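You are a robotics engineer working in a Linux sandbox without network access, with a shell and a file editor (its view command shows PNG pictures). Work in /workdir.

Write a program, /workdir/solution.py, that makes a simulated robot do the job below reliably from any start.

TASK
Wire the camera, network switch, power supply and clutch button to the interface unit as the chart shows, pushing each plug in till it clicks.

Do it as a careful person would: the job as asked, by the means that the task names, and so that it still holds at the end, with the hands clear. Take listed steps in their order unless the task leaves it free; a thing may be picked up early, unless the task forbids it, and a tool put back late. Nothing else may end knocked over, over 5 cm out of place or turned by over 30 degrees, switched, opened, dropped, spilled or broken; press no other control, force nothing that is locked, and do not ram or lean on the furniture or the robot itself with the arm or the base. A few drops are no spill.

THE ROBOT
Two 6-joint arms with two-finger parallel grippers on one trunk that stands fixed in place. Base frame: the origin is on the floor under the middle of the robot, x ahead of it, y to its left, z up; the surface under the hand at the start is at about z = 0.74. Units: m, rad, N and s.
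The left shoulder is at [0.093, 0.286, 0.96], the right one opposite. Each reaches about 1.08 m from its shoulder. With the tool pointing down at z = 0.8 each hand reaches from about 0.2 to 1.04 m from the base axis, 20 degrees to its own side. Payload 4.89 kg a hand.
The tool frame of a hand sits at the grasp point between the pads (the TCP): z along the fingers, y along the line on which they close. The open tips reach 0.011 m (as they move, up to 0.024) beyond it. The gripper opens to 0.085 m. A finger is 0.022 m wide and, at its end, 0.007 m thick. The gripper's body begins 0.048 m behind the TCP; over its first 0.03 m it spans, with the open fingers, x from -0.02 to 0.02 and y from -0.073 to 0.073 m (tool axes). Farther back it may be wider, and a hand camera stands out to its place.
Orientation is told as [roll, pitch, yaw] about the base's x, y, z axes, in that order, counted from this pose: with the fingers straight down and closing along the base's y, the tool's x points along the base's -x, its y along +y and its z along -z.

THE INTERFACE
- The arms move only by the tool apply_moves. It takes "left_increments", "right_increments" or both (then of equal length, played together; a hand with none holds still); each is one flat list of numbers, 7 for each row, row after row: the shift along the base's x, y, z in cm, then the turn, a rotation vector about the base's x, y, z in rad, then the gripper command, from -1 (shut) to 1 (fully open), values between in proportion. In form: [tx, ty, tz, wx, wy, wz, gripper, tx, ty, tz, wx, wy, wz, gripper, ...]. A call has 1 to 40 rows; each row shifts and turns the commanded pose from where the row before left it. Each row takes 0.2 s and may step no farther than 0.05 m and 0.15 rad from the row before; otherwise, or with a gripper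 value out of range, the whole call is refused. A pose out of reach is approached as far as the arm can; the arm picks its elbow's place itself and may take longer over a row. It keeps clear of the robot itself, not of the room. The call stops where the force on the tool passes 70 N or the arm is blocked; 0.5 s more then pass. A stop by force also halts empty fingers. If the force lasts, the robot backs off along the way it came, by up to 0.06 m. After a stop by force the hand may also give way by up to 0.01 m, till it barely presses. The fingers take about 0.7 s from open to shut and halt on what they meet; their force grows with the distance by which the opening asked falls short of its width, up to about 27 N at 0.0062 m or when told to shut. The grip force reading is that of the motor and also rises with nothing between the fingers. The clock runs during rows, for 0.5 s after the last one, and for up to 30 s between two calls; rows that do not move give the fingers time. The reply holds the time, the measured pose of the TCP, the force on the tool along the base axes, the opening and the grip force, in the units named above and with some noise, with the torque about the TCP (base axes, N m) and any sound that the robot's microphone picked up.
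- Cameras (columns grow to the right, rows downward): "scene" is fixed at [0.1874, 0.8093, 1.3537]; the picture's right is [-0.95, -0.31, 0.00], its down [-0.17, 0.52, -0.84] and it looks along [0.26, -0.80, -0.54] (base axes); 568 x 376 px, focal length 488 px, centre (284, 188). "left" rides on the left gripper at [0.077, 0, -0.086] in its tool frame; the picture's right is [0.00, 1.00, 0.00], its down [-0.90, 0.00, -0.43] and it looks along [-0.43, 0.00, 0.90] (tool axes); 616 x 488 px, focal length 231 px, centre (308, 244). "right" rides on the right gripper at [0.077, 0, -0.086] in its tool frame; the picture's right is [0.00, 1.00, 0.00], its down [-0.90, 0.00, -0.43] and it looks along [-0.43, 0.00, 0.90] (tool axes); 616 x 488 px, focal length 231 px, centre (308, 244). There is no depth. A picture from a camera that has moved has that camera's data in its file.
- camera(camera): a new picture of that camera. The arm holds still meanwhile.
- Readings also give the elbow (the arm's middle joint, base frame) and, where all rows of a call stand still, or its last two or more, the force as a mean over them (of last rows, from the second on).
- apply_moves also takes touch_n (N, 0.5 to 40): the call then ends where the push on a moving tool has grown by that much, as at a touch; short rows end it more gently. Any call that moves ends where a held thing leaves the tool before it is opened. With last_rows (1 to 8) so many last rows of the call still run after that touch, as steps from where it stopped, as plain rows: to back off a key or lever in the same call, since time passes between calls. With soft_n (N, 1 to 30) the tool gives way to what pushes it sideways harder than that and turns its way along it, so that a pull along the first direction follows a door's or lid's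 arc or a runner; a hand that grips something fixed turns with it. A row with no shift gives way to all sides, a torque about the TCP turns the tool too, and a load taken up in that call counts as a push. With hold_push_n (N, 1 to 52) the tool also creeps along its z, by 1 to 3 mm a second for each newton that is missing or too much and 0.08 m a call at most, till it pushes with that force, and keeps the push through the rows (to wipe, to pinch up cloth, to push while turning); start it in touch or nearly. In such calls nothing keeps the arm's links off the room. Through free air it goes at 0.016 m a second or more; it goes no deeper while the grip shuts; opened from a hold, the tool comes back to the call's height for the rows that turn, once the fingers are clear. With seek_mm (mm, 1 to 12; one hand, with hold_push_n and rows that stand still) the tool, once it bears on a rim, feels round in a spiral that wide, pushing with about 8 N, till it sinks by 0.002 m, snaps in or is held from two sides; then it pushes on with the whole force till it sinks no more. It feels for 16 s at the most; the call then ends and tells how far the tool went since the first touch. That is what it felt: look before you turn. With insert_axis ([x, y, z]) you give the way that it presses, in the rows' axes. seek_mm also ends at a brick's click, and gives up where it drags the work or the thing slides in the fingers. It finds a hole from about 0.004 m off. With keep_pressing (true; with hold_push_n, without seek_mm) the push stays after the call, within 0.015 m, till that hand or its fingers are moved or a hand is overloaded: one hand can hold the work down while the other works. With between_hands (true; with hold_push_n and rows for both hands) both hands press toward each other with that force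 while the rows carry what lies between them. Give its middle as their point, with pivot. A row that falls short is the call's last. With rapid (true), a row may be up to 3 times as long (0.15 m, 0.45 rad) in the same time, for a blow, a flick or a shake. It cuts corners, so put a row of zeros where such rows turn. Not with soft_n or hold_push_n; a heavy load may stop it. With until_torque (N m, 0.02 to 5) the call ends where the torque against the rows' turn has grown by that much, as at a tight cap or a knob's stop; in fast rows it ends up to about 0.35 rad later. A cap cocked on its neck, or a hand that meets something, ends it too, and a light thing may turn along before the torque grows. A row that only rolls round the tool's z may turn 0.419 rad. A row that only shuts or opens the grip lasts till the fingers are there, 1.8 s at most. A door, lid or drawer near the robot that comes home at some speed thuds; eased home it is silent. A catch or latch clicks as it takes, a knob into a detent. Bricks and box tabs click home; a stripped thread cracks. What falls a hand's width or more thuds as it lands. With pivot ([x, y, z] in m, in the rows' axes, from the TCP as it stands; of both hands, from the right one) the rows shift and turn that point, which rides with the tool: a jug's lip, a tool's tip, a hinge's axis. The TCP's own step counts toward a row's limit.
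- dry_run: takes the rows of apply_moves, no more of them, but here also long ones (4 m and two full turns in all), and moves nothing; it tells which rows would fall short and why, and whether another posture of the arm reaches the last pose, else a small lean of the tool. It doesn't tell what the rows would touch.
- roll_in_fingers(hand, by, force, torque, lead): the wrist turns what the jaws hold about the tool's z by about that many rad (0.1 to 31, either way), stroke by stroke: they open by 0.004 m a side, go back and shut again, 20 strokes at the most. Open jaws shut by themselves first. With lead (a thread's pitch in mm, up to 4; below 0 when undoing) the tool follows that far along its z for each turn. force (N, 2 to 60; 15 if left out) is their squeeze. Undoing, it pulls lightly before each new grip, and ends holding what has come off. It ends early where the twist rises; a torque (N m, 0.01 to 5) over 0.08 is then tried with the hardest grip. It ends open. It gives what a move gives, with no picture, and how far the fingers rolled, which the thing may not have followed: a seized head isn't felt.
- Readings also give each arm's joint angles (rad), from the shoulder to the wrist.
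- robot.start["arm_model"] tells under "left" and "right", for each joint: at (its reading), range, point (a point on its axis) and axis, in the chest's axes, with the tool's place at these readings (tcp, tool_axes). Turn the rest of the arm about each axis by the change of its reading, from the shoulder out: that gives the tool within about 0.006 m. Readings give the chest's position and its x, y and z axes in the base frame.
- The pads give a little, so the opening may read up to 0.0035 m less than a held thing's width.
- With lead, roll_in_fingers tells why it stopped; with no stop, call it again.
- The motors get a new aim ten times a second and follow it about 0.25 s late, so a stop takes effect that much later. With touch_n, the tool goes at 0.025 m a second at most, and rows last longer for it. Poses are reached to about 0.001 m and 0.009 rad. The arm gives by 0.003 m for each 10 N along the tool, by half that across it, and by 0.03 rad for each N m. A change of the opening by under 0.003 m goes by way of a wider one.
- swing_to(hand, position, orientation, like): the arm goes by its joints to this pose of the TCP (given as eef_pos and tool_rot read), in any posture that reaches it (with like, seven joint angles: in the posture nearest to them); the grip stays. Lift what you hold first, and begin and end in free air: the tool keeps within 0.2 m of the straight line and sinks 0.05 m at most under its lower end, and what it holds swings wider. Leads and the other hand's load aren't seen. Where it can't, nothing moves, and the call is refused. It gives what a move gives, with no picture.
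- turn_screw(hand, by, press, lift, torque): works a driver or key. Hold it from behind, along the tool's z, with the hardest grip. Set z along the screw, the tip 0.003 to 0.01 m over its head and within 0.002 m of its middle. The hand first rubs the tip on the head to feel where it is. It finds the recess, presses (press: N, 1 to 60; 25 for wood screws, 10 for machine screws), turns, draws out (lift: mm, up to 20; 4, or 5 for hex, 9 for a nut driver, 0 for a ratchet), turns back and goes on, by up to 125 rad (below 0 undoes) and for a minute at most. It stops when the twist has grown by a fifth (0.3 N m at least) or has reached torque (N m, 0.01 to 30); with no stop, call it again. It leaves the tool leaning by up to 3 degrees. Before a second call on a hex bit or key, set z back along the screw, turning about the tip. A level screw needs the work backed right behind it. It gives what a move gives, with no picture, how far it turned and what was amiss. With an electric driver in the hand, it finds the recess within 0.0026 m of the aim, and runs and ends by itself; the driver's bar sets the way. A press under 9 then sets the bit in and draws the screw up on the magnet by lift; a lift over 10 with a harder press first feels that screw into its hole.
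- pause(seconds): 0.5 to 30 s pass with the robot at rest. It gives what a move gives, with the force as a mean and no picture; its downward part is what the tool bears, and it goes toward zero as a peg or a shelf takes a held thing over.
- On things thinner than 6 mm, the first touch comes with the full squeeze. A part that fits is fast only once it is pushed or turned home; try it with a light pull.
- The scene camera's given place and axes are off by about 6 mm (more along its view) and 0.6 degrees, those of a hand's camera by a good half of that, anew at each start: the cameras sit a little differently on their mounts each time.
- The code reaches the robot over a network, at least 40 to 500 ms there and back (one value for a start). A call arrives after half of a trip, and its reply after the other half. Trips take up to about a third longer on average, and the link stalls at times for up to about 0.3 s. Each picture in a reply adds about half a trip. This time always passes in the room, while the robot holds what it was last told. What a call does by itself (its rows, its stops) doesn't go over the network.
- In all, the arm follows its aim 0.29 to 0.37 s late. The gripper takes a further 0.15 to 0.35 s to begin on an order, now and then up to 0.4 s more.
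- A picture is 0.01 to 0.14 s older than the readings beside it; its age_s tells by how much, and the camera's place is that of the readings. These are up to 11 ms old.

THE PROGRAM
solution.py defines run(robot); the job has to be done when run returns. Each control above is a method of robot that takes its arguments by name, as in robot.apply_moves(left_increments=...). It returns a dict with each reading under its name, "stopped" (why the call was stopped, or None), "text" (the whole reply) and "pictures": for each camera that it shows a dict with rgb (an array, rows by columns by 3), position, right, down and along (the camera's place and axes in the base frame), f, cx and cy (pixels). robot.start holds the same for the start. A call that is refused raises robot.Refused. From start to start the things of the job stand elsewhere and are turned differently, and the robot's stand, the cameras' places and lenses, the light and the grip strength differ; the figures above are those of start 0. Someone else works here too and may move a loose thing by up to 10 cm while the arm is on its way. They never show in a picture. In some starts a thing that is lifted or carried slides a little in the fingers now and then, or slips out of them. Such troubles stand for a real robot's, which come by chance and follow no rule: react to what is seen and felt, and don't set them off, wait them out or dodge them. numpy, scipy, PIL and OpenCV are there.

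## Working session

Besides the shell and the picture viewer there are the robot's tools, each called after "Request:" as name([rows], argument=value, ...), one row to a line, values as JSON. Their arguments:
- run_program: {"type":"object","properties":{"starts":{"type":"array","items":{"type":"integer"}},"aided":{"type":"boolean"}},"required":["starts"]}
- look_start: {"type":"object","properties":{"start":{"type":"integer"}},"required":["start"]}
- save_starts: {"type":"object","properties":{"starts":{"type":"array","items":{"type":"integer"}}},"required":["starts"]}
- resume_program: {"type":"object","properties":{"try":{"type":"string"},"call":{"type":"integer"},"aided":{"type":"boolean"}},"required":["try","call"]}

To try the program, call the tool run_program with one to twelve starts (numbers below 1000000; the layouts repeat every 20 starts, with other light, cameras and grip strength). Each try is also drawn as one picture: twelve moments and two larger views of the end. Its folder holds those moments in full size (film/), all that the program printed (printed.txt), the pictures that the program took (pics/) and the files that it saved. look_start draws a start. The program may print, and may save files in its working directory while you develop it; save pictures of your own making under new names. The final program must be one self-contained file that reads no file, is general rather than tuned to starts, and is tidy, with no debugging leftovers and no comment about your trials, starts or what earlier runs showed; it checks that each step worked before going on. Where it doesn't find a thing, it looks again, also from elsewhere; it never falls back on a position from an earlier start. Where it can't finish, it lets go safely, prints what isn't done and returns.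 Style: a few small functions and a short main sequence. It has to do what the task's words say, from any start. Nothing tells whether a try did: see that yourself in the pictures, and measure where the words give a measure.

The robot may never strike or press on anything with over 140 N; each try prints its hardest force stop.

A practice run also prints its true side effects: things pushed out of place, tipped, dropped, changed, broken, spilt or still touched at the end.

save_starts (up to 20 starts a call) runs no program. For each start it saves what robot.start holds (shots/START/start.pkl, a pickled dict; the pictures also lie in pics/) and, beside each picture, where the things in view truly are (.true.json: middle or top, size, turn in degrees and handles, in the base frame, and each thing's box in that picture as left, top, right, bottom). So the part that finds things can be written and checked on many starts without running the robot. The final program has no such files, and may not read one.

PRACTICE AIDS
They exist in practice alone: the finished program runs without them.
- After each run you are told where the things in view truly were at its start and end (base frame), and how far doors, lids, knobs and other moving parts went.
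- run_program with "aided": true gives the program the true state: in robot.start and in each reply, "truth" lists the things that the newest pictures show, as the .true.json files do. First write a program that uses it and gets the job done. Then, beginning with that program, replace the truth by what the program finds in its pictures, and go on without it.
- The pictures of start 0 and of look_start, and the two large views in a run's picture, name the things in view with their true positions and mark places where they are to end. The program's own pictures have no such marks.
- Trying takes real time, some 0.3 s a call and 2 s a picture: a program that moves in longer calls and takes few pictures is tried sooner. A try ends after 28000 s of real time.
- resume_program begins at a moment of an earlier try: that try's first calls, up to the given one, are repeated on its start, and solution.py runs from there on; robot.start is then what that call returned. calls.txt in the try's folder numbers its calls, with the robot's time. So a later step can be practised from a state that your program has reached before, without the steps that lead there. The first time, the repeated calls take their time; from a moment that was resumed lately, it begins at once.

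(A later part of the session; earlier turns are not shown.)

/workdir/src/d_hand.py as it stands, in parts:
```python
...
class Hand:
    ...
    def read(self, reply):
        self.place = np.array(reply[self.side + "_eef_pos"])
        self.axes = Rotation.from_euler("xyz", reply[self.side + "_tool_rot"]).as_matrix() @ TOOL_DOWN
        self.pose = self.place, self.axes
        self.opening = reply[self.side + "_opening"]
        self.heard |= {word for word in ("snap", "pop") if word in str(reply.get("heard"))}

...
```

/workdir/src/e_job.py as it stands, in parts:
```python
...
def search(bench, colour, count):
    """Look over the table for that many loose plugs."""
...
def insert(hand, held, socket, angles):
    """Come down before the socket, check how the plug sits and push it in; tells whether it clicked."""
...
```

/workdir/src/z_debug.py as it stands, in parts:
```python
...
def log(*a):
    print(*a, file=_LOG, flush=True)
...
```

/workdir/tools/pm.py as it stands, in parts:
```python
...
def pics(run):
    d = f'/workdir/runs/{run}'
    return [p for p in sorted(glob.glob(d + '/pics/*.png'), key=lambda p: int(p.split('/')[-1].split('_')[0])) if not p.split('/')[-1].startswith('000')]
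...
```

View /workdir/v/a.png

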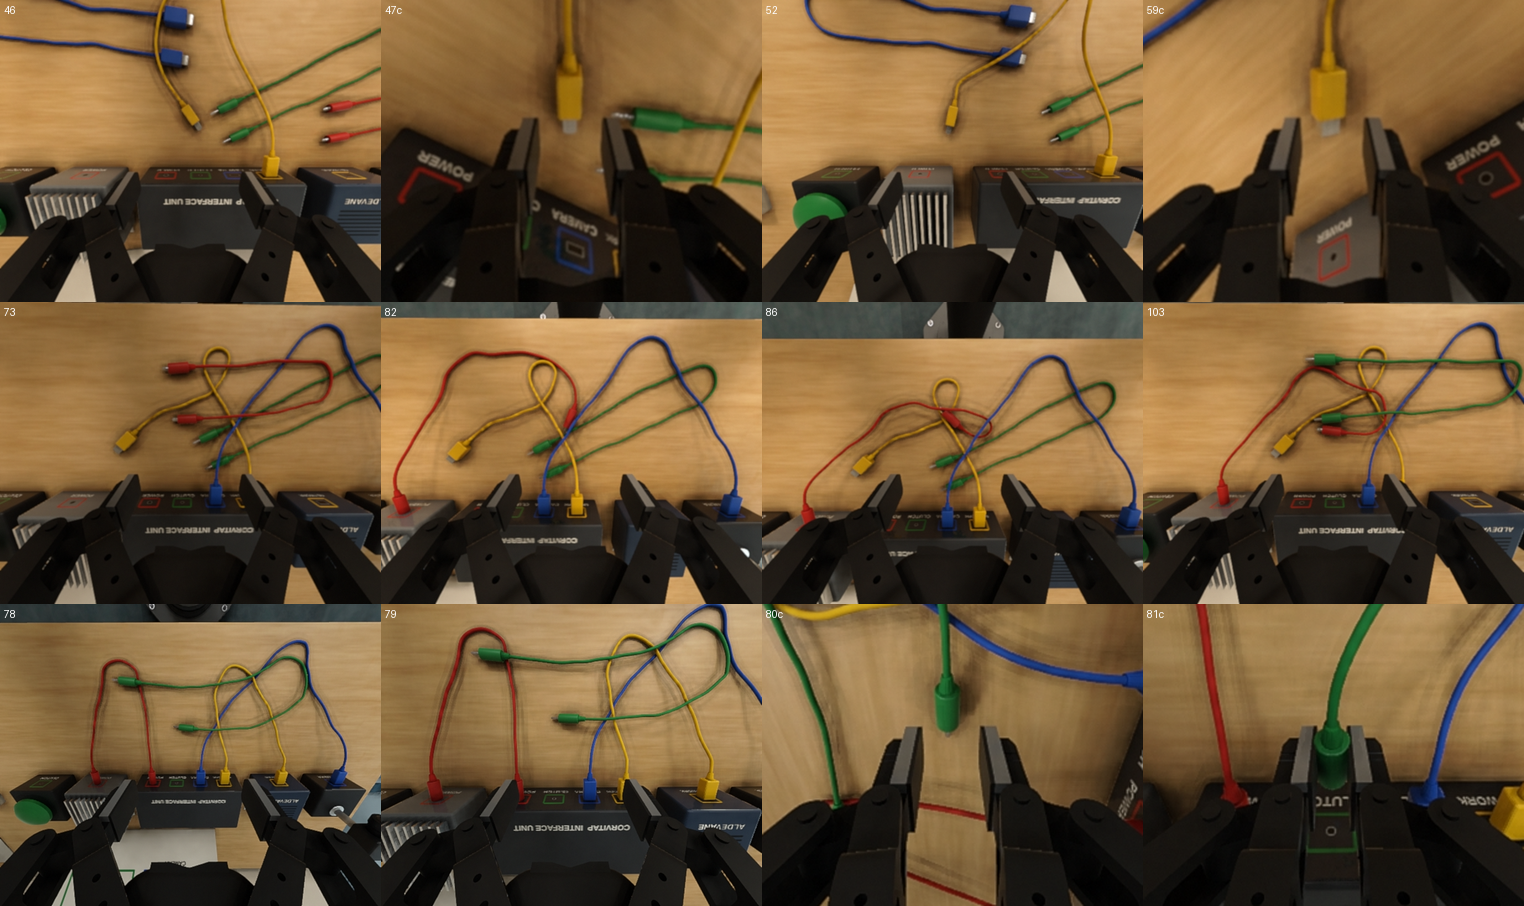

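```bash
cd /workdir && cat > tools/brief.py <<'E'
"""one line per colour: B blocked, P pick, ok/x insertion, t tilt, d drag, L lift, R reel, ! failed"""
import sys, re, glob
for d in sorted(glob.glob(f'/workdir/runs/{sys.argv[1]}_start*'), key=lambda d: int(d.split('start')[1])):
    out, pic, col, kind = [], 0, None, 'd'
    for l in open(d + '/log.txt'):
        m = re.search(r'PIC(\d+)', l)
        if m: pic = m.group(1)
        if l.startswith('===== found'):
            w = l.split(); kind = 'd'
            if w[2] != col: col = w[2]; out.append('|' + col[0].upper() + ':')
            if w[3] != w[5]: out.append(f'lost{pic}')
        elif l.startswith('====='): out.append(('B' if 'BLOCKED' in l else 'P') + ('u' if 'unit' in l else 'd') + pic); kind = 'd'
        elif l.startswith('-- traced'): kind = 'R' if 'socket' in l else 'L'
        elif l.startswith('-- moved'): out.append(kind + ('' if 'True' in l else '!'))
        elif l.startswith('-- no way'): out.append(kind + '0')
        elif l.startswith('-- flip'): out.append('FLIP')
        elif l.startswith('-- reseat'): out.append('RESEAT')
        elif l.startswith('depth'): out.append(('t' if 'tilted' in l else '') + ('ok' if 'snap' in l else 'x'))
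        elif 'left the tool' in l or 'stopped in' in l and 'changed by' not in l: out.append('STOP' + l.split()[0])
        elif l.startswith('#') and 'pop' in l: out.append('POP' + l.split()[0])
        elif l.startswith('#') and 'out of reach' in l: out.append('OOR' + l.split()[0])
        elif l.startswith('inspect') and float(l.split(')')[1].split()[0]) < 0.7: out.append('low' + l.split(')')[1].split()[0])
    print(d.split('start')[1], ' '.join(out))
E
python3 tools/brief.py 017; grep -h "^inspect" runs/017_start{0,3,6,16}/log.txt | cut -c9-70 | paste - - | head -20
```

```text
0 |Y: Bu21 d Bu24 d Bu27 d Pu30 STOP#119 ok Bd34 d Bd37 d! R0 Bd41 d0 R0 |B: Pu44 ok Pd48 ok |R: L Pu56 ok Bd60 d Pd63 STOP#299 ok |G: L Pu71 ok Pd75 ok
1 |Y: Bu39 d Pu42 STOP#127 ok Pd46 ok |B: Pu50 ok Pd54 ok |R: L0 L0 Pu62 ok Bd66 d Pd69 ok |G: OOR#310 L! L Bu80 d Pu83 STOP#376 x tok Pd87 STOP#404 ok
3 |Y: Pu21 ok Pd25 ok |B: Pu29 ok Pd33 STOP#143 ok |R: L Pu41 STOP#195 ok Pd45 ok |G: L Pu53 STOP#265 x tx tok Pd57 ok
4 |Y: Bu39 d Pu42 ok Pd46 Bd49 d Pd52 Bd55 d Pd58 |B: Pu61 ok Pd65 ok |R: L Bu73 d Bu76 d! Pd78 STOP#325 ok Bu82 d0 R! Bu86 d0 R Bu90 d! R Bu95 d! R0 |G: L Bu103 d Bu106 d Pu109 ok Pd113 STOP#524 ok
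6 OOR#21 |Y: Bu21 d Bu24 d! Pd26 STOP#92 ok Pu30 ok |B: Pu34 ok Pd38 ok |R: L0 L0 Bu46 d! L L Pu57 ok Pd61 STOP#277 ok |G: L Pu69 STOP#323 x tok Pd73 ok
7 |Y: Pu21 STOP#65 ok Pd25 STOP#88 ok |B: Pu29 ok Pd33 STOP#137 ok |R: L Pu41 STOP#184 ok Pd45 STOP#209 ok |G: L Pu53 STOP#253 x tx tok Pd57 ok
8 |Y: Bu21 d Pu24 STOP#87 ok Bd28 d Bd31 d Pd34 ok |B: Pu38 ok Pd42 STOP#193 ok |R: L Pu50 ok Pd54 ok |G: L Pu62 STOP#317 x tx tx tx Pu66 STOP#352 x tx tok Pd70 ok
11 |Y: Bu21 d Pu24 STOP#81 ok Pd28 ok |B: Bu32 d0 Bd33 d0 L Bu38 d Bu41 d Pu44 ok Bd48 d Pd51 STOP#229 ok |R: L Bu59 d! Pd61 STOP#289 ok Bu65 d Bu68 d Pu71 ok |G: L Pu79 Pu83 Pu87 Pu91 Pu95 Pu99
12 |Y: Bu21 d Bu24 d Bu27 d Bu30 d lost35 Bu36 d Bu40 d Bu44 d0 Bd45 d0 L0 L0 |B: Pu51 ok Pd55 STOP#217 ok |R: L0 L Pu65 ok Pd69 ok |G: L Bu77 d Pu80 STOP#353 x tx tok Pd84 ok
16 OOR#21 |Y: Bu21 d Bu24 d Pu27 ok Pd31 ok |B: Pu35 ok Bd39 d Pd42 OOR#193 ok |R: L Pu50 STOP#256 ok Pd54 STOP#279 ok |G: L Bu62 d Pu65 STOP#344 ok Pd69 OOR#364 Pd72 OOR#390 Pd75 ok
17 |Y: Pu21 STOP#63 ok Bd25 d Bd28 d Bd31 d! R0 Bd35 d0 R0 Bd38 d0 R0 Bd41 d0 R0 |B: Pu44 STOP#166 ok Pd48 ok |R: L Pu56 ok Pd60 ok |G: L Pu68 STOP#316 x tx tok Pd72 STOP#343 ok
18 |Y: Bu21 d! Pd23 STOP#78 ok Pu27 ok |B: Bu31 d Pu34 ok Bd38 d Pd41 STOP#186 ok |R: L0 L Pu51 ok Bd55 d Pd58 OOR#266 Bd61 d Pd64 STOP#304 ok |G: L Bu72 d Pu75 STOP#370 x tok Bd79 d Bd82 d Pd85 STOP#431 ok
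('green', 'device') 0.89 [ 0.295  -0.1353  0.0101]	('red', 'device') 0.9 [ 0.0182 -0.18    0.0029]
('blue', 'unit') 0.89 [0.6569 0.0199 0.0079]	('yellow', 'unit') 0.85 [-2.1941 -1.4569 -0.0364]
('green', 'unit') 0.88 [ 1.1338 -0.0996  0.0087]	('red', 'unit') 0.89 [ 0.8193 -0.1935  0.0098]
('blue', 'device') 0.87 [0.6952 0.2804 0.0038]	('red', 'device') 0.9 [-0.0253  0.2239  0.0062]
('green', 'device') 0.89 [-0.1118  0.264  -0.0022]	('yellow', 'unit') 0.88 [0.2289 0.5831 0.0089]
('green', 'unit') 0.88 [ 1.1371  0.0262 -0.0038]	('red', 'unit') 0.89 [ 1.0681 -0.0037 -0.005 ]
('blue', 'unit') 0.87 [0.4372 0.2793 0.0116]	('blue', 'device') 0.89 [-1.0987 -0.1834 -0.009 ]
('yellow', 'device') 0.89 [-0.6977 -0.1422  0.0056]	('red', 'device') 0.9 [ 0.1297  0.3614 -0.0001]
('green', 'device') 0.87 [ 0.6133  0.2956 -0.0098]	('red', 'unit') 0.89 [ 1.1982  0.1089 -0.0077]
('green', 'unit') 0.88 [ 1.2602  0.1912 -0.0052]	('blue', 'unit') 0.88 [ 1.0335  0.2845 -0.0067]
('yellow', 'unit') 0.89 [-0.3099 -0.0548 -0.009 ]	('blue', 'device') 0.85 [-0.0867  0.6626 -0.0026]
('yellow', 'device') 0.89 [-0.3879 -0.1173  0.0036]	('red', 'device') 0.9 [ 1.0068  0.257  -0.0001]
('green', 'device') 0.88 [ 1.1595  0.0784 -0.0047]	('red', 'unit') 0.88 [ 1.4284  0.2032 -0.0079]
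('blue', 'unit') 0.89 [ 1.3042  0.0459 -0.0044]	('green', 'unit') 0.87 [ 1.6099  0.1327 -0.005 ]
('yellow', 'unit') 0.89 [0.8634 0.4632 0.0016]	('blue', 'device') 0.86 [0.3983 0.6433 0.0006]
('yellow', 'device') 0.89 [ 0.1815  0.0367 -0.0078]	
```

```bash
cd /workdir && sed -i "s/'changed by' not in l/'on the tool chan' not in l/" tools/brief.py; python3 tools/brief.py 017 | grep -o "^[0-9]*\|STOP#[0-9]*" | tr '\n' ' '; echo; grep -B1 "out of reach" runs/017_start*/log.txt | grep -v "^--" | cut -c15-260; cat > tools/pmm.py <<'E'
"""python3 tools/pmm.py RUN cols scale start:pic ... -> v/a.png"""
import sys
sys.path.insert(0, '/workdir')
from tools.pm import pics
from PIL import Image, ImageDraw
run, cols, scale = sys.argv[1], int(sys.argv[2]), float(sys.argv[3]); ims = []
for a in sys.argv[4:]:
    s, n = a.split(':'); im = Image.open(pics(f'{run}_start{s}')[int(n.rstrip('ct')) - 1]).convert('RGB')
    im = im.crop((154, 170, 462, 414) if n.endswith('c') else (100, 40, 516, 370) if n.endswith('t') else (0, 0, *im.size))
    im = im.resize((int(616 * scale), int(488 * scale)), Image.LANCZOS); ImageDraw.Draw(im).text((4, 4), a, fill=(255, 255, 255)); ims.append(im)
w, h = ims[0].size
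out = Image.new('RGB', (w * min(cols, len(ims)), h * ((len(ims) + cols - 1) // cols)))
for k, im in enumerate(ims): out.paste(im, (w * (k % cols), h * (k // cols)))
out.save('/workdir/v/a.png')
E
python3 tools/pmm.py 017 5 0.5 0:60t 1:66t 1:80t 6:46t 8:28t 8:31t 11:32t 11:38t 11:48t 11:59t 11:65t 12:77t 16:39t 16:62t 18:31t 18:38t 18:55t 18:61t 18:72t 18:79t
```

```text
0 STOP#119 STOP#299 1 STOP#127 STOP#376 STOP#404 3 STOP#143 STOP#195 STOP#265 4 STOP#325 STOP#524 6 STOP#92 STOP#277 STOP#323 7 STOP#65 STOP#88 STOP#137 STOP#184 STOP#209 STOP#253 8 STOP#87 STOP#193 STOP#317 STOP#352 11 STOP#81 STOP#229 STOP#289 12 STOP#217 STOP#353 16 STOP#256 STOP#279 STOP#344 17 STOP#63 STOP#166 STOP#316 STOP#343 18 STOP#78 STOP#186 STOP#304 STOP#370 STOP#431 
1/log.txt-#309 t618/803 l n1 [0.2825, 0.2682, 0.7855] [-0.005, -0.005, 2.838] F [-0.4, 0.2, -0.2] op 0.018 
1/log.txt:#310 t619/804 l n6 [0.2818, 0.2682, 0.7791] [-0.005, -0.005, 2.838] F [-0.7, -0.4, -0.4] op 0.018 {'touch_n': 4} left hand out of reach, approached as far as the arm can: row 3 (row 3: the arm would meet the robot's body; s
16/log.txt-#20 PIC9 right
16/log.txt:#21 t38/49 r n5 [0.4012, -0.3482, 0.836] [-0.002, -0.37, 0.003] F [0.0, 0.0, -1.0] op 0.0854  right hand out of reach, approached as far as the arm can: row 2 (row 2: the arm would meet the robot's body; 
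16/log.txt-===== ('blue', 'device') ('left', array([1.7479, 0.3   , 0.    ]))
16/log.txt:#193 t358/550 l n21 [0.2748, -0.2099, 0.9] [0.0, -0.298, 1.74] F [-0.4, -0.6, 0.1] op 0.0293  left hand out of reach, approached as far as the arm can: row 21 (row 21: the arm would meet the other arm; sh
16/log.txt-#363 t720/1186 r n4 [0.2236, -0.1327, 0.7958] [0.0, -0.097, -2.611] F [0.0, 0.8, 0.1] op 0.0136 
16/log.txt:#364 t722/1188 r n40 [0.2288, -0.1399, 0.8143] [0.009, -0.1, -2.62] F [0.1, 0.6, 0.0] op 0.0136  right hand out of reach, approached as far as the arm can: row 2 (row 2: joint 6 at its end (1 is at the shoul
16/log.txt-#389 t768/1249 r n4 [0.224, -0.1303, 0.7951] [-0.004, -0.1, -2.682] F [0.2, -0.1, -0.3] op 0.0137 
16/log.txt:#390 t769/1254 r n40 [0.238, -0.1559, 0.8592] [-0.004, -0.1, -2.682] F [0.0, -0.5, 0.5] op 0.0137  right hand out of reach, approached as far as the arm can: row 4 (row 4: joint 6 at its end (1 is at the shoul
18/log.txt-#265 t589/908 r n2 [0.3441, -0.0311, 0.7871] [-0.009, -0.099, -2.401] F [0.0, 0.1, -0.2] op 0.0249 
18/log.txt:#266 t590/909 r n1 [0.3442, -0.0312, 0.7872] [-0.009, -0.099, -2.401] F [0.3, -0.4, -0.1] op 0.0249  right hand out of reach, approached as far as the arm can: row 1 (row 1: joint 6 at its end (1 is at the shoul
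6/log.txt-#20 PIC9 right
6/log.txt:#21 t39/49 r n5 [0.4259, -0.3617, 0.8566] [0.003, -0.476, -0.003] F [-0.6, -0.2, 0.2] op 0.0853  right hand out of reach, approached as far as the arm can: row 3 (row 3: the arm would meet the robot's body; 
```

View /workdir/v/a.png

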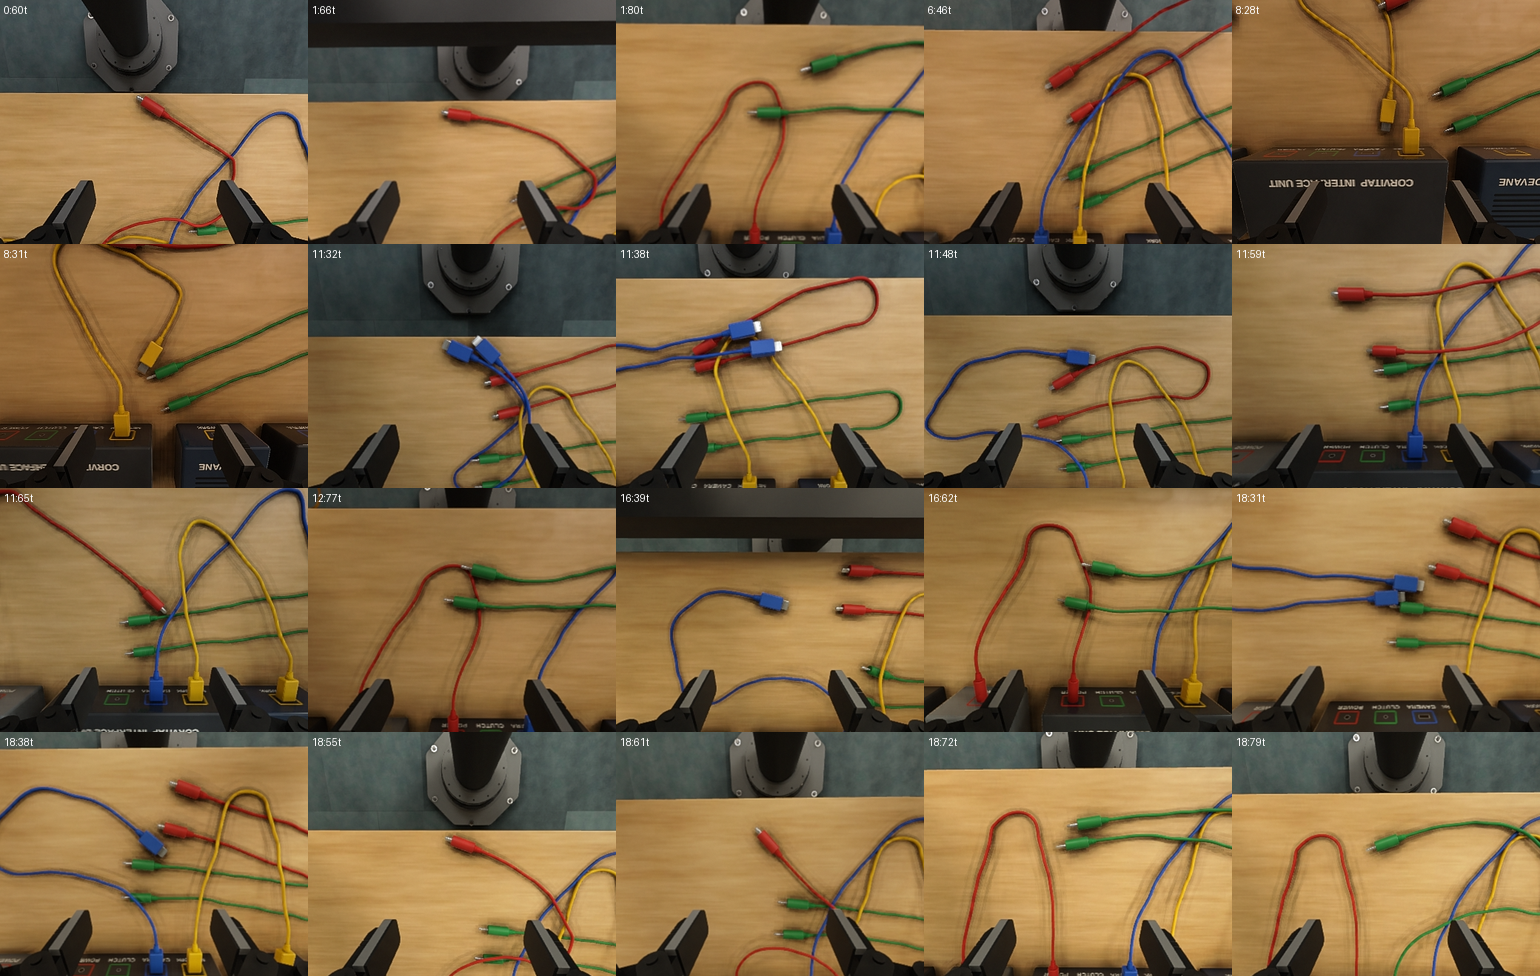

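```bash
cd /workdir && python3 - <<'E'
import re,glob,numpy as np
for d in sorted(glob.glob('runs/017_start*'), key=lambda d:int(d.split('start')[1])):
    L=open(d+'/log.txt').read().split('\n')
    st=[eval(l.split(' ',2)[2]) for l in L if l.startswith('STATE')][0]
    f,y0=np.mean(list(st['sockets'].values()),0)[:2]
    out=[]
    for i,l in enumerate(L):
        if l.startswith('-- drag') and ' 1 4 ' in l:
            s=[m for m in L[i:i+40] if '?survey' in m][:2]
            txt=s[0].split()[1][0].upper()+' off%.2f'%float(l.split()[-1]) if s else '?'
            for m in s:
                p=np.array(re.search(r'\[(.*?)\]',m).group(1).split(),float); txt+=' (%d,%d y%s t%s)'%((p[0]-f)*1000,(p[1]-y0)*1000,m.split('yaw')[1].split()[0],m.split('tilt')[1].split()[0] if 'tilt' in m else '?')
            out.append(txt)
    print(d[9:],'%.3f %.3f'%(f,y0),' | '.join(out))
E
grep -h "?fit" runs/017_start*/log.txt | awk '{for(i=1;i<=NF;i++){if($i=="pitch")p=$(i+1); if($i=="tilt")t=$(i+1); if($i=="m")m=$(i+1)}; if (t<86 || p>4 || p<-4) printf "%s:%s/%s(%s) ", substr($2,1,1),p,t,m}'
```

```text
start0 0.565 0.100 R off0.08 (-267,4 y-122 t90) (-160,-136 y-91 t90) | G off0.00 (-171,-27 y-87 t90) (-214,-32 y-90 t90)
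start1 0.515 -0.000 G off0.00 (-239,4 y-73 t90) (-181,-61 y-90 t87) | G off0.00 (-239,4 y-73 t90) (-181,-61 y-90 t87)
start3 0.516 0.049 R off0.03 (-184,-52 y-89 t90) (-153,-56 y-89 t90) | G off0.00 (-195,-40 y-92 t90) (-126,-14 y-95 t79)
start4 0.565 -0.100 R off0.00 (-202,-30 y-87 t88) (-129,-18 y-90 t82) | G off0.02 (-213,-41 y-90 t89) (-130,-32 y-87 t81)
start6 0.515 -0.101 R off0.01 (-199,-63 y-91 t90) (-130,31 y-84 t86) | R off0.01 (-202,-52 y-90 t90) (-134,1 y-91 t90) | G off0.00 (-209,-38 y-93 t90) (-133,-16 y-92 t85)
start7 0.515 0.049 R off0.00 (-184,-44 y-88 t90) (-236,-2 y-80 t90) | G off0.00 (-199,-40 y-92 t90) (-89,-25 y-67 t84)
start8 0.515 0.049 R off0.01 (-203,-65 y-92 t90) (-240,-11 y-97 t90) | G off0.00 (-194,-40 y-89 t90) (-130,-12 y-94 t79)
start11 0.666 -0.000 B off0.06 (-223,73 y101 t84) (-201,99 y97 t87) | R off0.01 (-193,-48 y-91 t90) (-127,-10 y-96 t77) | G off0.05 (-200,-110 y-96 t87) (-114,-5 y-96 t73)
start12 0.565 0.049 R off0.00 (-167,-35 y-90 t90) (-230,-11 y-85 t90) | G off0.02 (-175,-64 y-98 t88) (-213,-42 y-102 t90)
start16 0.465 -0.050 R off0.00 (-203,-13 y-85 t90) (-147,-50 y-86 t90) | G off0.03 (-126,-75 y-106 t73) (-172,-41 y-101 t90)
start17 0.615 0.049 R off0.00 (-207,-30 y-89 t90) (-134,-17 y-91 t87) | G off0.06 (-203,-117 y-94 t89) (-134,14 y-104 t84)
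start18 0.565 -0.000 R off0.01 (-235,-6 y-83 t90) (-168,-49 y-90 t90) | G off0.02 (-220,-30 y-82 t90) (-194,-45 y-81 t90)
y:-5.5/90(0.92) b:-5.3/90(0.92) g:-4.7/85(0.90) y:-7.2/90(0.94) g:-12.1/73(0.91) g:-14.4/71(0.91) g:-15.7/69(0.90) g:-13.7/70(0.88) g:-15.1/69(0.89) g:-15.8/69(0.89) g:-6.1/82(0.91) y:-4.1/91(0.92) b:7.6/97(0.94) g:-3.3/85(0.93) y:-6.5/89(0.95) y:-4.7/92(0.94) b:-4.6/90(0.94) g:-3.9/85(0.91) y:-5.3/90(0.94) b:-4.7/90(0.92) g:-8.1/79(0.91) y:-6.4/90(0.93) b:-4.4/90(0.93) b:6.5/90(0.94) y:-5.4/90(0.94) g:-4.0/84(0.90) y:-4.1/90(0.92) g:-7.5/79(0.90) g:-9.1/78(0.90) 
```

```bash
cd /workdir && ls && wc -l src/*.py && cat build.sh && cat src/a_head.py src/b_sockets.py
```

```text
build.sh
exp
pics
runs
shots
solution.py
src
src_v012
src_v015
start0
tools
v
  120 src/a_head.py
  115 src/b_sockets.py
  166 src/c_plugs.py
  129 src/d_hand.py
  423 src/e_job.py
   50 src/z_debug.py
 1003 total
#!/bin/bash
cd /workdir; cat src/[a-e]_*.py src/z_debug.py $1 > solution.py; python3 -c "import ast;ast.parse(open('solution.py').read())"
"""Wire the camera, switch, power supply and clutch button to the interface unit."""
from functools import cached_property
from itertools import islice, product

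import cv2
import numpy as np
from scipy import ndimage
from scipy.optimize import least_squares
from scipy.spatial import cKDTree
from scipy.spatial.transform import Rotation

X, Y, Z = np.eye(3)
TOOL_DOWN = np.diag([-1.0, 1.0, -1.0])
TABLE_Z = 0.74
SOCKET_Z = TABLE_Z + 0.04
FRAME_HALF = (0.014, 0.0115)      # a socket's coloured frame, to the middle of its line
UNIT_PITCH = 0.052                # between the sockets of the interface unit
UNIT_ORDER = ("red", "green", "blue", "yellow")     # its sockets, toward +y
DEVICE = {"yellow": "network switch", "blue": "camera", "red": "power supply", "green": "clutch button"}
BODY, RELIEF, THICK = 0.030, 0.010, 0.014           # a plug: lengths of body and strain relief, height
TAIL = 0.045                      # the cable bends from this far behind the front of a plug's body
WIDTH = {"blue": 0.018, "yellow": 0.018, "red": 0.014, "green": 0.014}     # 0.014 wide is round
PIN = {"blue": 0.009, "yellow": 0.013, "red": 0.010, "green": 0.014}       # length of the metal end
LENGTH = {"blue": 0.64, "yellow": 0.515, "red": 0.515, "green": 0.64}      # of the whole lead
WOOD = np.array([190.0, 145.0, 85.0])               # pictures are balanced to give the table this colour
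FINGER_TIP, FINGER_HALF, FINGER_THICK = 0.0235, 0.0115, 0.007     # reach beyond the TCP, half width, thickness
PAD_BACK = 0.018                  # the pads' middle goes this far behind the front of a plug's body
TRAVEL_Z = TABLE_Z + 0.16         # the fingers pass over leads and plugs at this height of the TCP
OTHER = {"left": "right", "right": "left"}


def unit(v):
    return v / np.linalg.norm(v)


def wrap(angle):
    return (angle + np.pi) % (2 * np.pi) - np.pi


def heading(yaw):
    return np.stack([np.cos(yaw), np.sin(yaw), np.zeros_like(yaw)], -1)


def turn(rotvec):
    return Rotation.from_rotvec(rotvec).as_matrix()


def tool_axes(yaw=0.0, lean=0.0, roll=0.0):
    """The fingers point down, lean ahead by `lean`, and the hand faces the heading `yaw`."""
    return turn(yaw * Z) @ turn(roll * X) @ turn(-lean * Y) @ TOOL_DOWN


class View:
    """A picture with its camera; `mount` corrects the camera's place and turn, in its own axes."""

    def __init__(self, picture, mount):
        self.picture = picture
        self.rgb = np.asarray(picture["rgb"], np.float32)
        self.f, self.centre = picture["f"], np.array([picture["cx"], picture["cy"]]) - 0.5
        self.remount(mount)

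    def remount(self, mount):
        axes = np.stack([self.picture[k] for k in ("right", "down", "along")], 1)
        self.place = np.asarray(self.picture["position"]) + axes @ mount[:3]
        self.axes = axes @ turn(mount[3:])
        return self

    def project(self, points):
        q = (points - self.place) @ self.axes
        return self.centre + self.f * q[..., :2] / np.maximum(q[..., 2:], 1e-4)

    def rays(self, pixels):
        q = (pixels - self.centre) / self.f
        return q @ self.axes[:, :2].T + self.axes[:, 2]

    def sample(self, image, points):
        """The image's values at a two-dimensional array of points in space."""
        uv = self.project(points).astype(np.float32)
        return cv2.remap(image, uv[..., 0], uv[..., 1], cv2.INTER_LINEAR)

    @cached_property
    def balanced(self):
        r, g, b = self.rgb.reshape(-1, 3).T
        wood = self.rgb.reshape(-1, 3)[(r > 60) & (r > 1.1 * g) & (g > 1.2 * b) & (g > 0.65 * r) & (b > 0.3 * r)]
        return self.rgb * (WOOD / np.median(wood, 0) if len(wood) > 500 else np.ones(3)).astype(np.float32)

    @cached_property
    def masks(self):
        """For each lead, and for bare metal: how surely each pixel shows it, from 0 to 1."""
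        r, g, b = np.moveaxis(cv2.GaussianBlur(self.balanced, (0, 0), 0.6), -1, 0)
        scores = {
            "blue": ((b - np.maximum(r, g)) / (b + 20) - 0.04) / 0.16,
            "green": np.minimum(((g - r) / (g + 20) + 0.12) / 0.16, ((g - b) / (g + 20) - 0.12) / 0.12),
            "red": ((r - np.maximum(g, b)) / (r + 20) - 0.38) / 0.14,
            "yellow": np.minimum(((g - b) / (g + 20) - 0.51) / 0.14, (g / (r + 1) - 0.57) / 0.1),
            "metal": np.minimum((np.minimum(g, b) / (np.maximum(r, b) + 1) - 0.6) / 0.15, (g - 50) / 30)}
        return {name: np.clip(score, 0, 1) for name, score in scores.items()}

    def others(self, colour):
        """The mask of all leads but this one."""
        return np.max([self.masks[c] for c in DEVICE if c != colour], 0)

    def not_table(self):
        return np.maximum(np.max(list(self.masks.values()), 0), self.balanced.max(-1) < 35)

    def coverage(self, colour):
        """The share of each pixel that the lead covers, judged against what lies on both sides of its edge."""
        weights = {"blue": (0, -0.59, 1), "green": (-0.76, 1, 0), "red": (0.76, -1, 0), "yellow": (0, 0.59, -1)}
        level = self.balanced @ np.float32(weights[colour])
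        mask = self.masks[colour] > 0.5
        inner, outer = ndimage.binary_erosion(mask), ~ndimage.binary_dilation(mask, iterations=2)
        (high, near), (low, _) = ((cv2.blur(level * part, (9, 9)) / (share + 1e-6), share > 0.01)
                                  for part in (inner, outer) for share in [cv2.blur(np.float32(part), (9, 9))])
        edge = np.clip((level - low) / np.maximum(high - low, 10), 0, 1)
        return np.where(inner | outer | ~near, mask, edge)


def grid(origin, row_axis, rows, column_axis, columns):
    return origin + rows[:, None, None] * row_axis + columns[None, :, None] * column_axis


# ---------------------------------------------------------------- sockets

def frame_colour(rgb, colour):
    """How strongly each pixel has the colour of a socket's frame."""
    r, g, b = np.moveaxis(rgb, -1, 0)
    if colour == "red":
        return r - np.maximum(g, b) - np.maximum(g - b, 0)
    if colour == "green":
        return g - np.maximum(r, b)
    return b - np.maximum(r, g) if colour == "blue" else np.minimum(r, g) - b


def frame_scores(view, colour, xs, ys):
    """For a socket at each x and y (1 mm apart): the contrast of its frame, of which one side may be hidden."""
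    image = frame_colour(view.rgb, colour)
    scores = []
    for x in xs:
        face = view.sample(image, grid(x * X + SOCKET_Z * Z, Z, np.arange(-22, 23) * 0.001, Y, ys))
        sides = []
        for axis, size, half in ((0, (21, 3), 11), (1, (3, 17), 14)):
            line = cv2.blur(face, size)
            ridge = line - np.maximum(np.roll(line, 4, axis), np.roll(line, -4, axis))
            ridge = ndimage.maximum_filter1d(ridge, 3, axis)
            sides += [np.roll(ridge, half, axis), np.roll(ridge, -half, axis)]
        scores.append(np.sort(np.maximum(sides, 0), 0)[:2].mean(0)[18:27].max(0))
    return np.array(scores)


def find_unit(view):
    """Rough places of the four sockets of the interface unit, or None."""
    xs, ys = np.arange(0.38, 0.85, 0.004), view.place[1] + np.arange(-400, 400) * 0.001
    scores = [np.roll(ndimage.maximum_filter1d(frame_scores(view, colour, xs, ys), 5, 1),
                      -round(k * UNIT_PITCH * 1000), 1) for k, colour in enumerate(UNIT_ORDER)]
    scores = np.sqrt(np.clip(scores, 0, 25))
    i, j = np.unravel_index(scores.sum(0).argmax(), scores.shape[1:])
    if np.sort(scores[:, i, j])[1] < 1.7:
        return None
    return {(colour, "unit"): np.array([xs[i], ys[j] + k * UNIT_PITCH, SOCKET_Z])
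            for k, colour in enumerate(UNIT_ORDER)}


def find_device(views, colour, unit_socket):
    """Rough place of the other socket of this colour, in line with the unit's; empty if it doesn't show."""
    best, found, xs = 4, {}, unit_socket[0] + np.arange(-0.008, 0.009, 0.004)
    for view in views:
        ys = view.place[1] + np.arange(-120, 120) * 0.001
        scores = ndimage.uniform_filter(frame_scores(view, colour, xs, ys), 3) * (abs(ys - unit_socket[1]) > 0.08)
        i, j = np.unravel_index(scores.argmax(), scores.shape)
        if scores[i, j] > best:
            best, found = scores[i, j], {(colour, "device"): np.array([xs[i], ys[j], SOCKET_Z])}
    return found


def line_middle(profile, steps, near, reach):
    """Where a bright line crosses the profile within `reach` of `near`, or None."""
    wide = abs(steps - near) < reach + 0.003
    profile, steps = profile[wide], steps[wide]
    peak = np.where(abs(steps - near) < reach, profile, -np.inf).argmax()
    close = abs(steps - steps[peak]) < 0.0035
    floor = max(profile[close][0], profile[close][-1])
    if profile[peak] - floor < 5:
        return None
    weight = np.maximum(profile - floor - 0.3 * (profile[peak] - floor), 0) * close
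    return weight @ steps / weight.sum()


def frame_pixel(view, colour, place):
    """The pixel of the middle of the frame near `place`, or None; a lead may hide its lower side."""
    to_camera = view.place - place
    if -to_camera[0] < 0.4 * np.linalg.norm(to_camera) or np.linalg.norm(to_camera) > 0.33:
        return None
    image, steps = frame_colour(view.rgb, colour), np.arange(-120, 121) * 0.0002
    for reach in (0.006, 0.002):
        face = view.sample(image, grid(place, Z, steps, Y, steps))
        profiles = face[abs(steps) < 0.007].mean(0), face[:, abs(steps) < 0.009].mean(1)
        for profile, half, axis in zip(profiles, FRAME_HALF, (Y, Z)):
            low, high = (line_middle(profile, steps, s * half, reach) for s in (-1, 1))
            if high is None:
                return None
            if low is None or abs(high - low - 2 * half) > 0.0018:
                if axis is Y:
                    return None
                low = high - 2 * half
            place = place + axis * (low + high) / 2
    return view.project(place)


def adjust(views, sockets, mounts):
    """Fit the sockets' places and both cameras' mounts to the views; gives the sockets that were seen well."""
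    seen = [(side, view, key, frame_pixel(view.remount(mounts[side]), key[0], place))
            for side, view in views for key, place in sockets.items()]
    seen = [s for s in seen if s[3] is not None]
    first = np.array(list(sockets.values()))

    def unpack(v):
        return dict(zip(mounts, v[:12].reshape(2, 6))), dict(zip(sockets, first + v[12:].reshape(-1, 3)))

    def misfit(v):
        mount, place = unpack(v)
        for side, view in views:
            view.remount(mount[side])
        pixels = [(view.project(place[key]) - pixel) / 0.25 for _, view, key, pixel in seen]
        heights = np.array([p[2] for p in place.values()])
        return np.concatenate(pixels + [v[:12] / np.tile([0.004] * 3 + [0.008] * 3, 2), v[12:] / 0.03,
                                        (heights - heights.mean()) / 0.0003])

    fit = least_squares(misfit, np.zeros(12 + first.size), loss="soft_l1", x_scale=0.001)
    for old, new in zip((mounts, sockets), unpack(fit.x)):
        old.update(new)
    errors = np.linalg.norm(fit.fun[:2 * len(seen)].reshape(-1, 2), axis=1)
    good = [key for (_, _, key, _), error in zip(seen, errors) if error < 4]
    log('sightings', len(seen), np.sort(errors)[[len(seen) // 2, -2, -1]], [good.count(k) for k in sockets])
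    return {key for key in sockets if good.count(key) >= 2}
```

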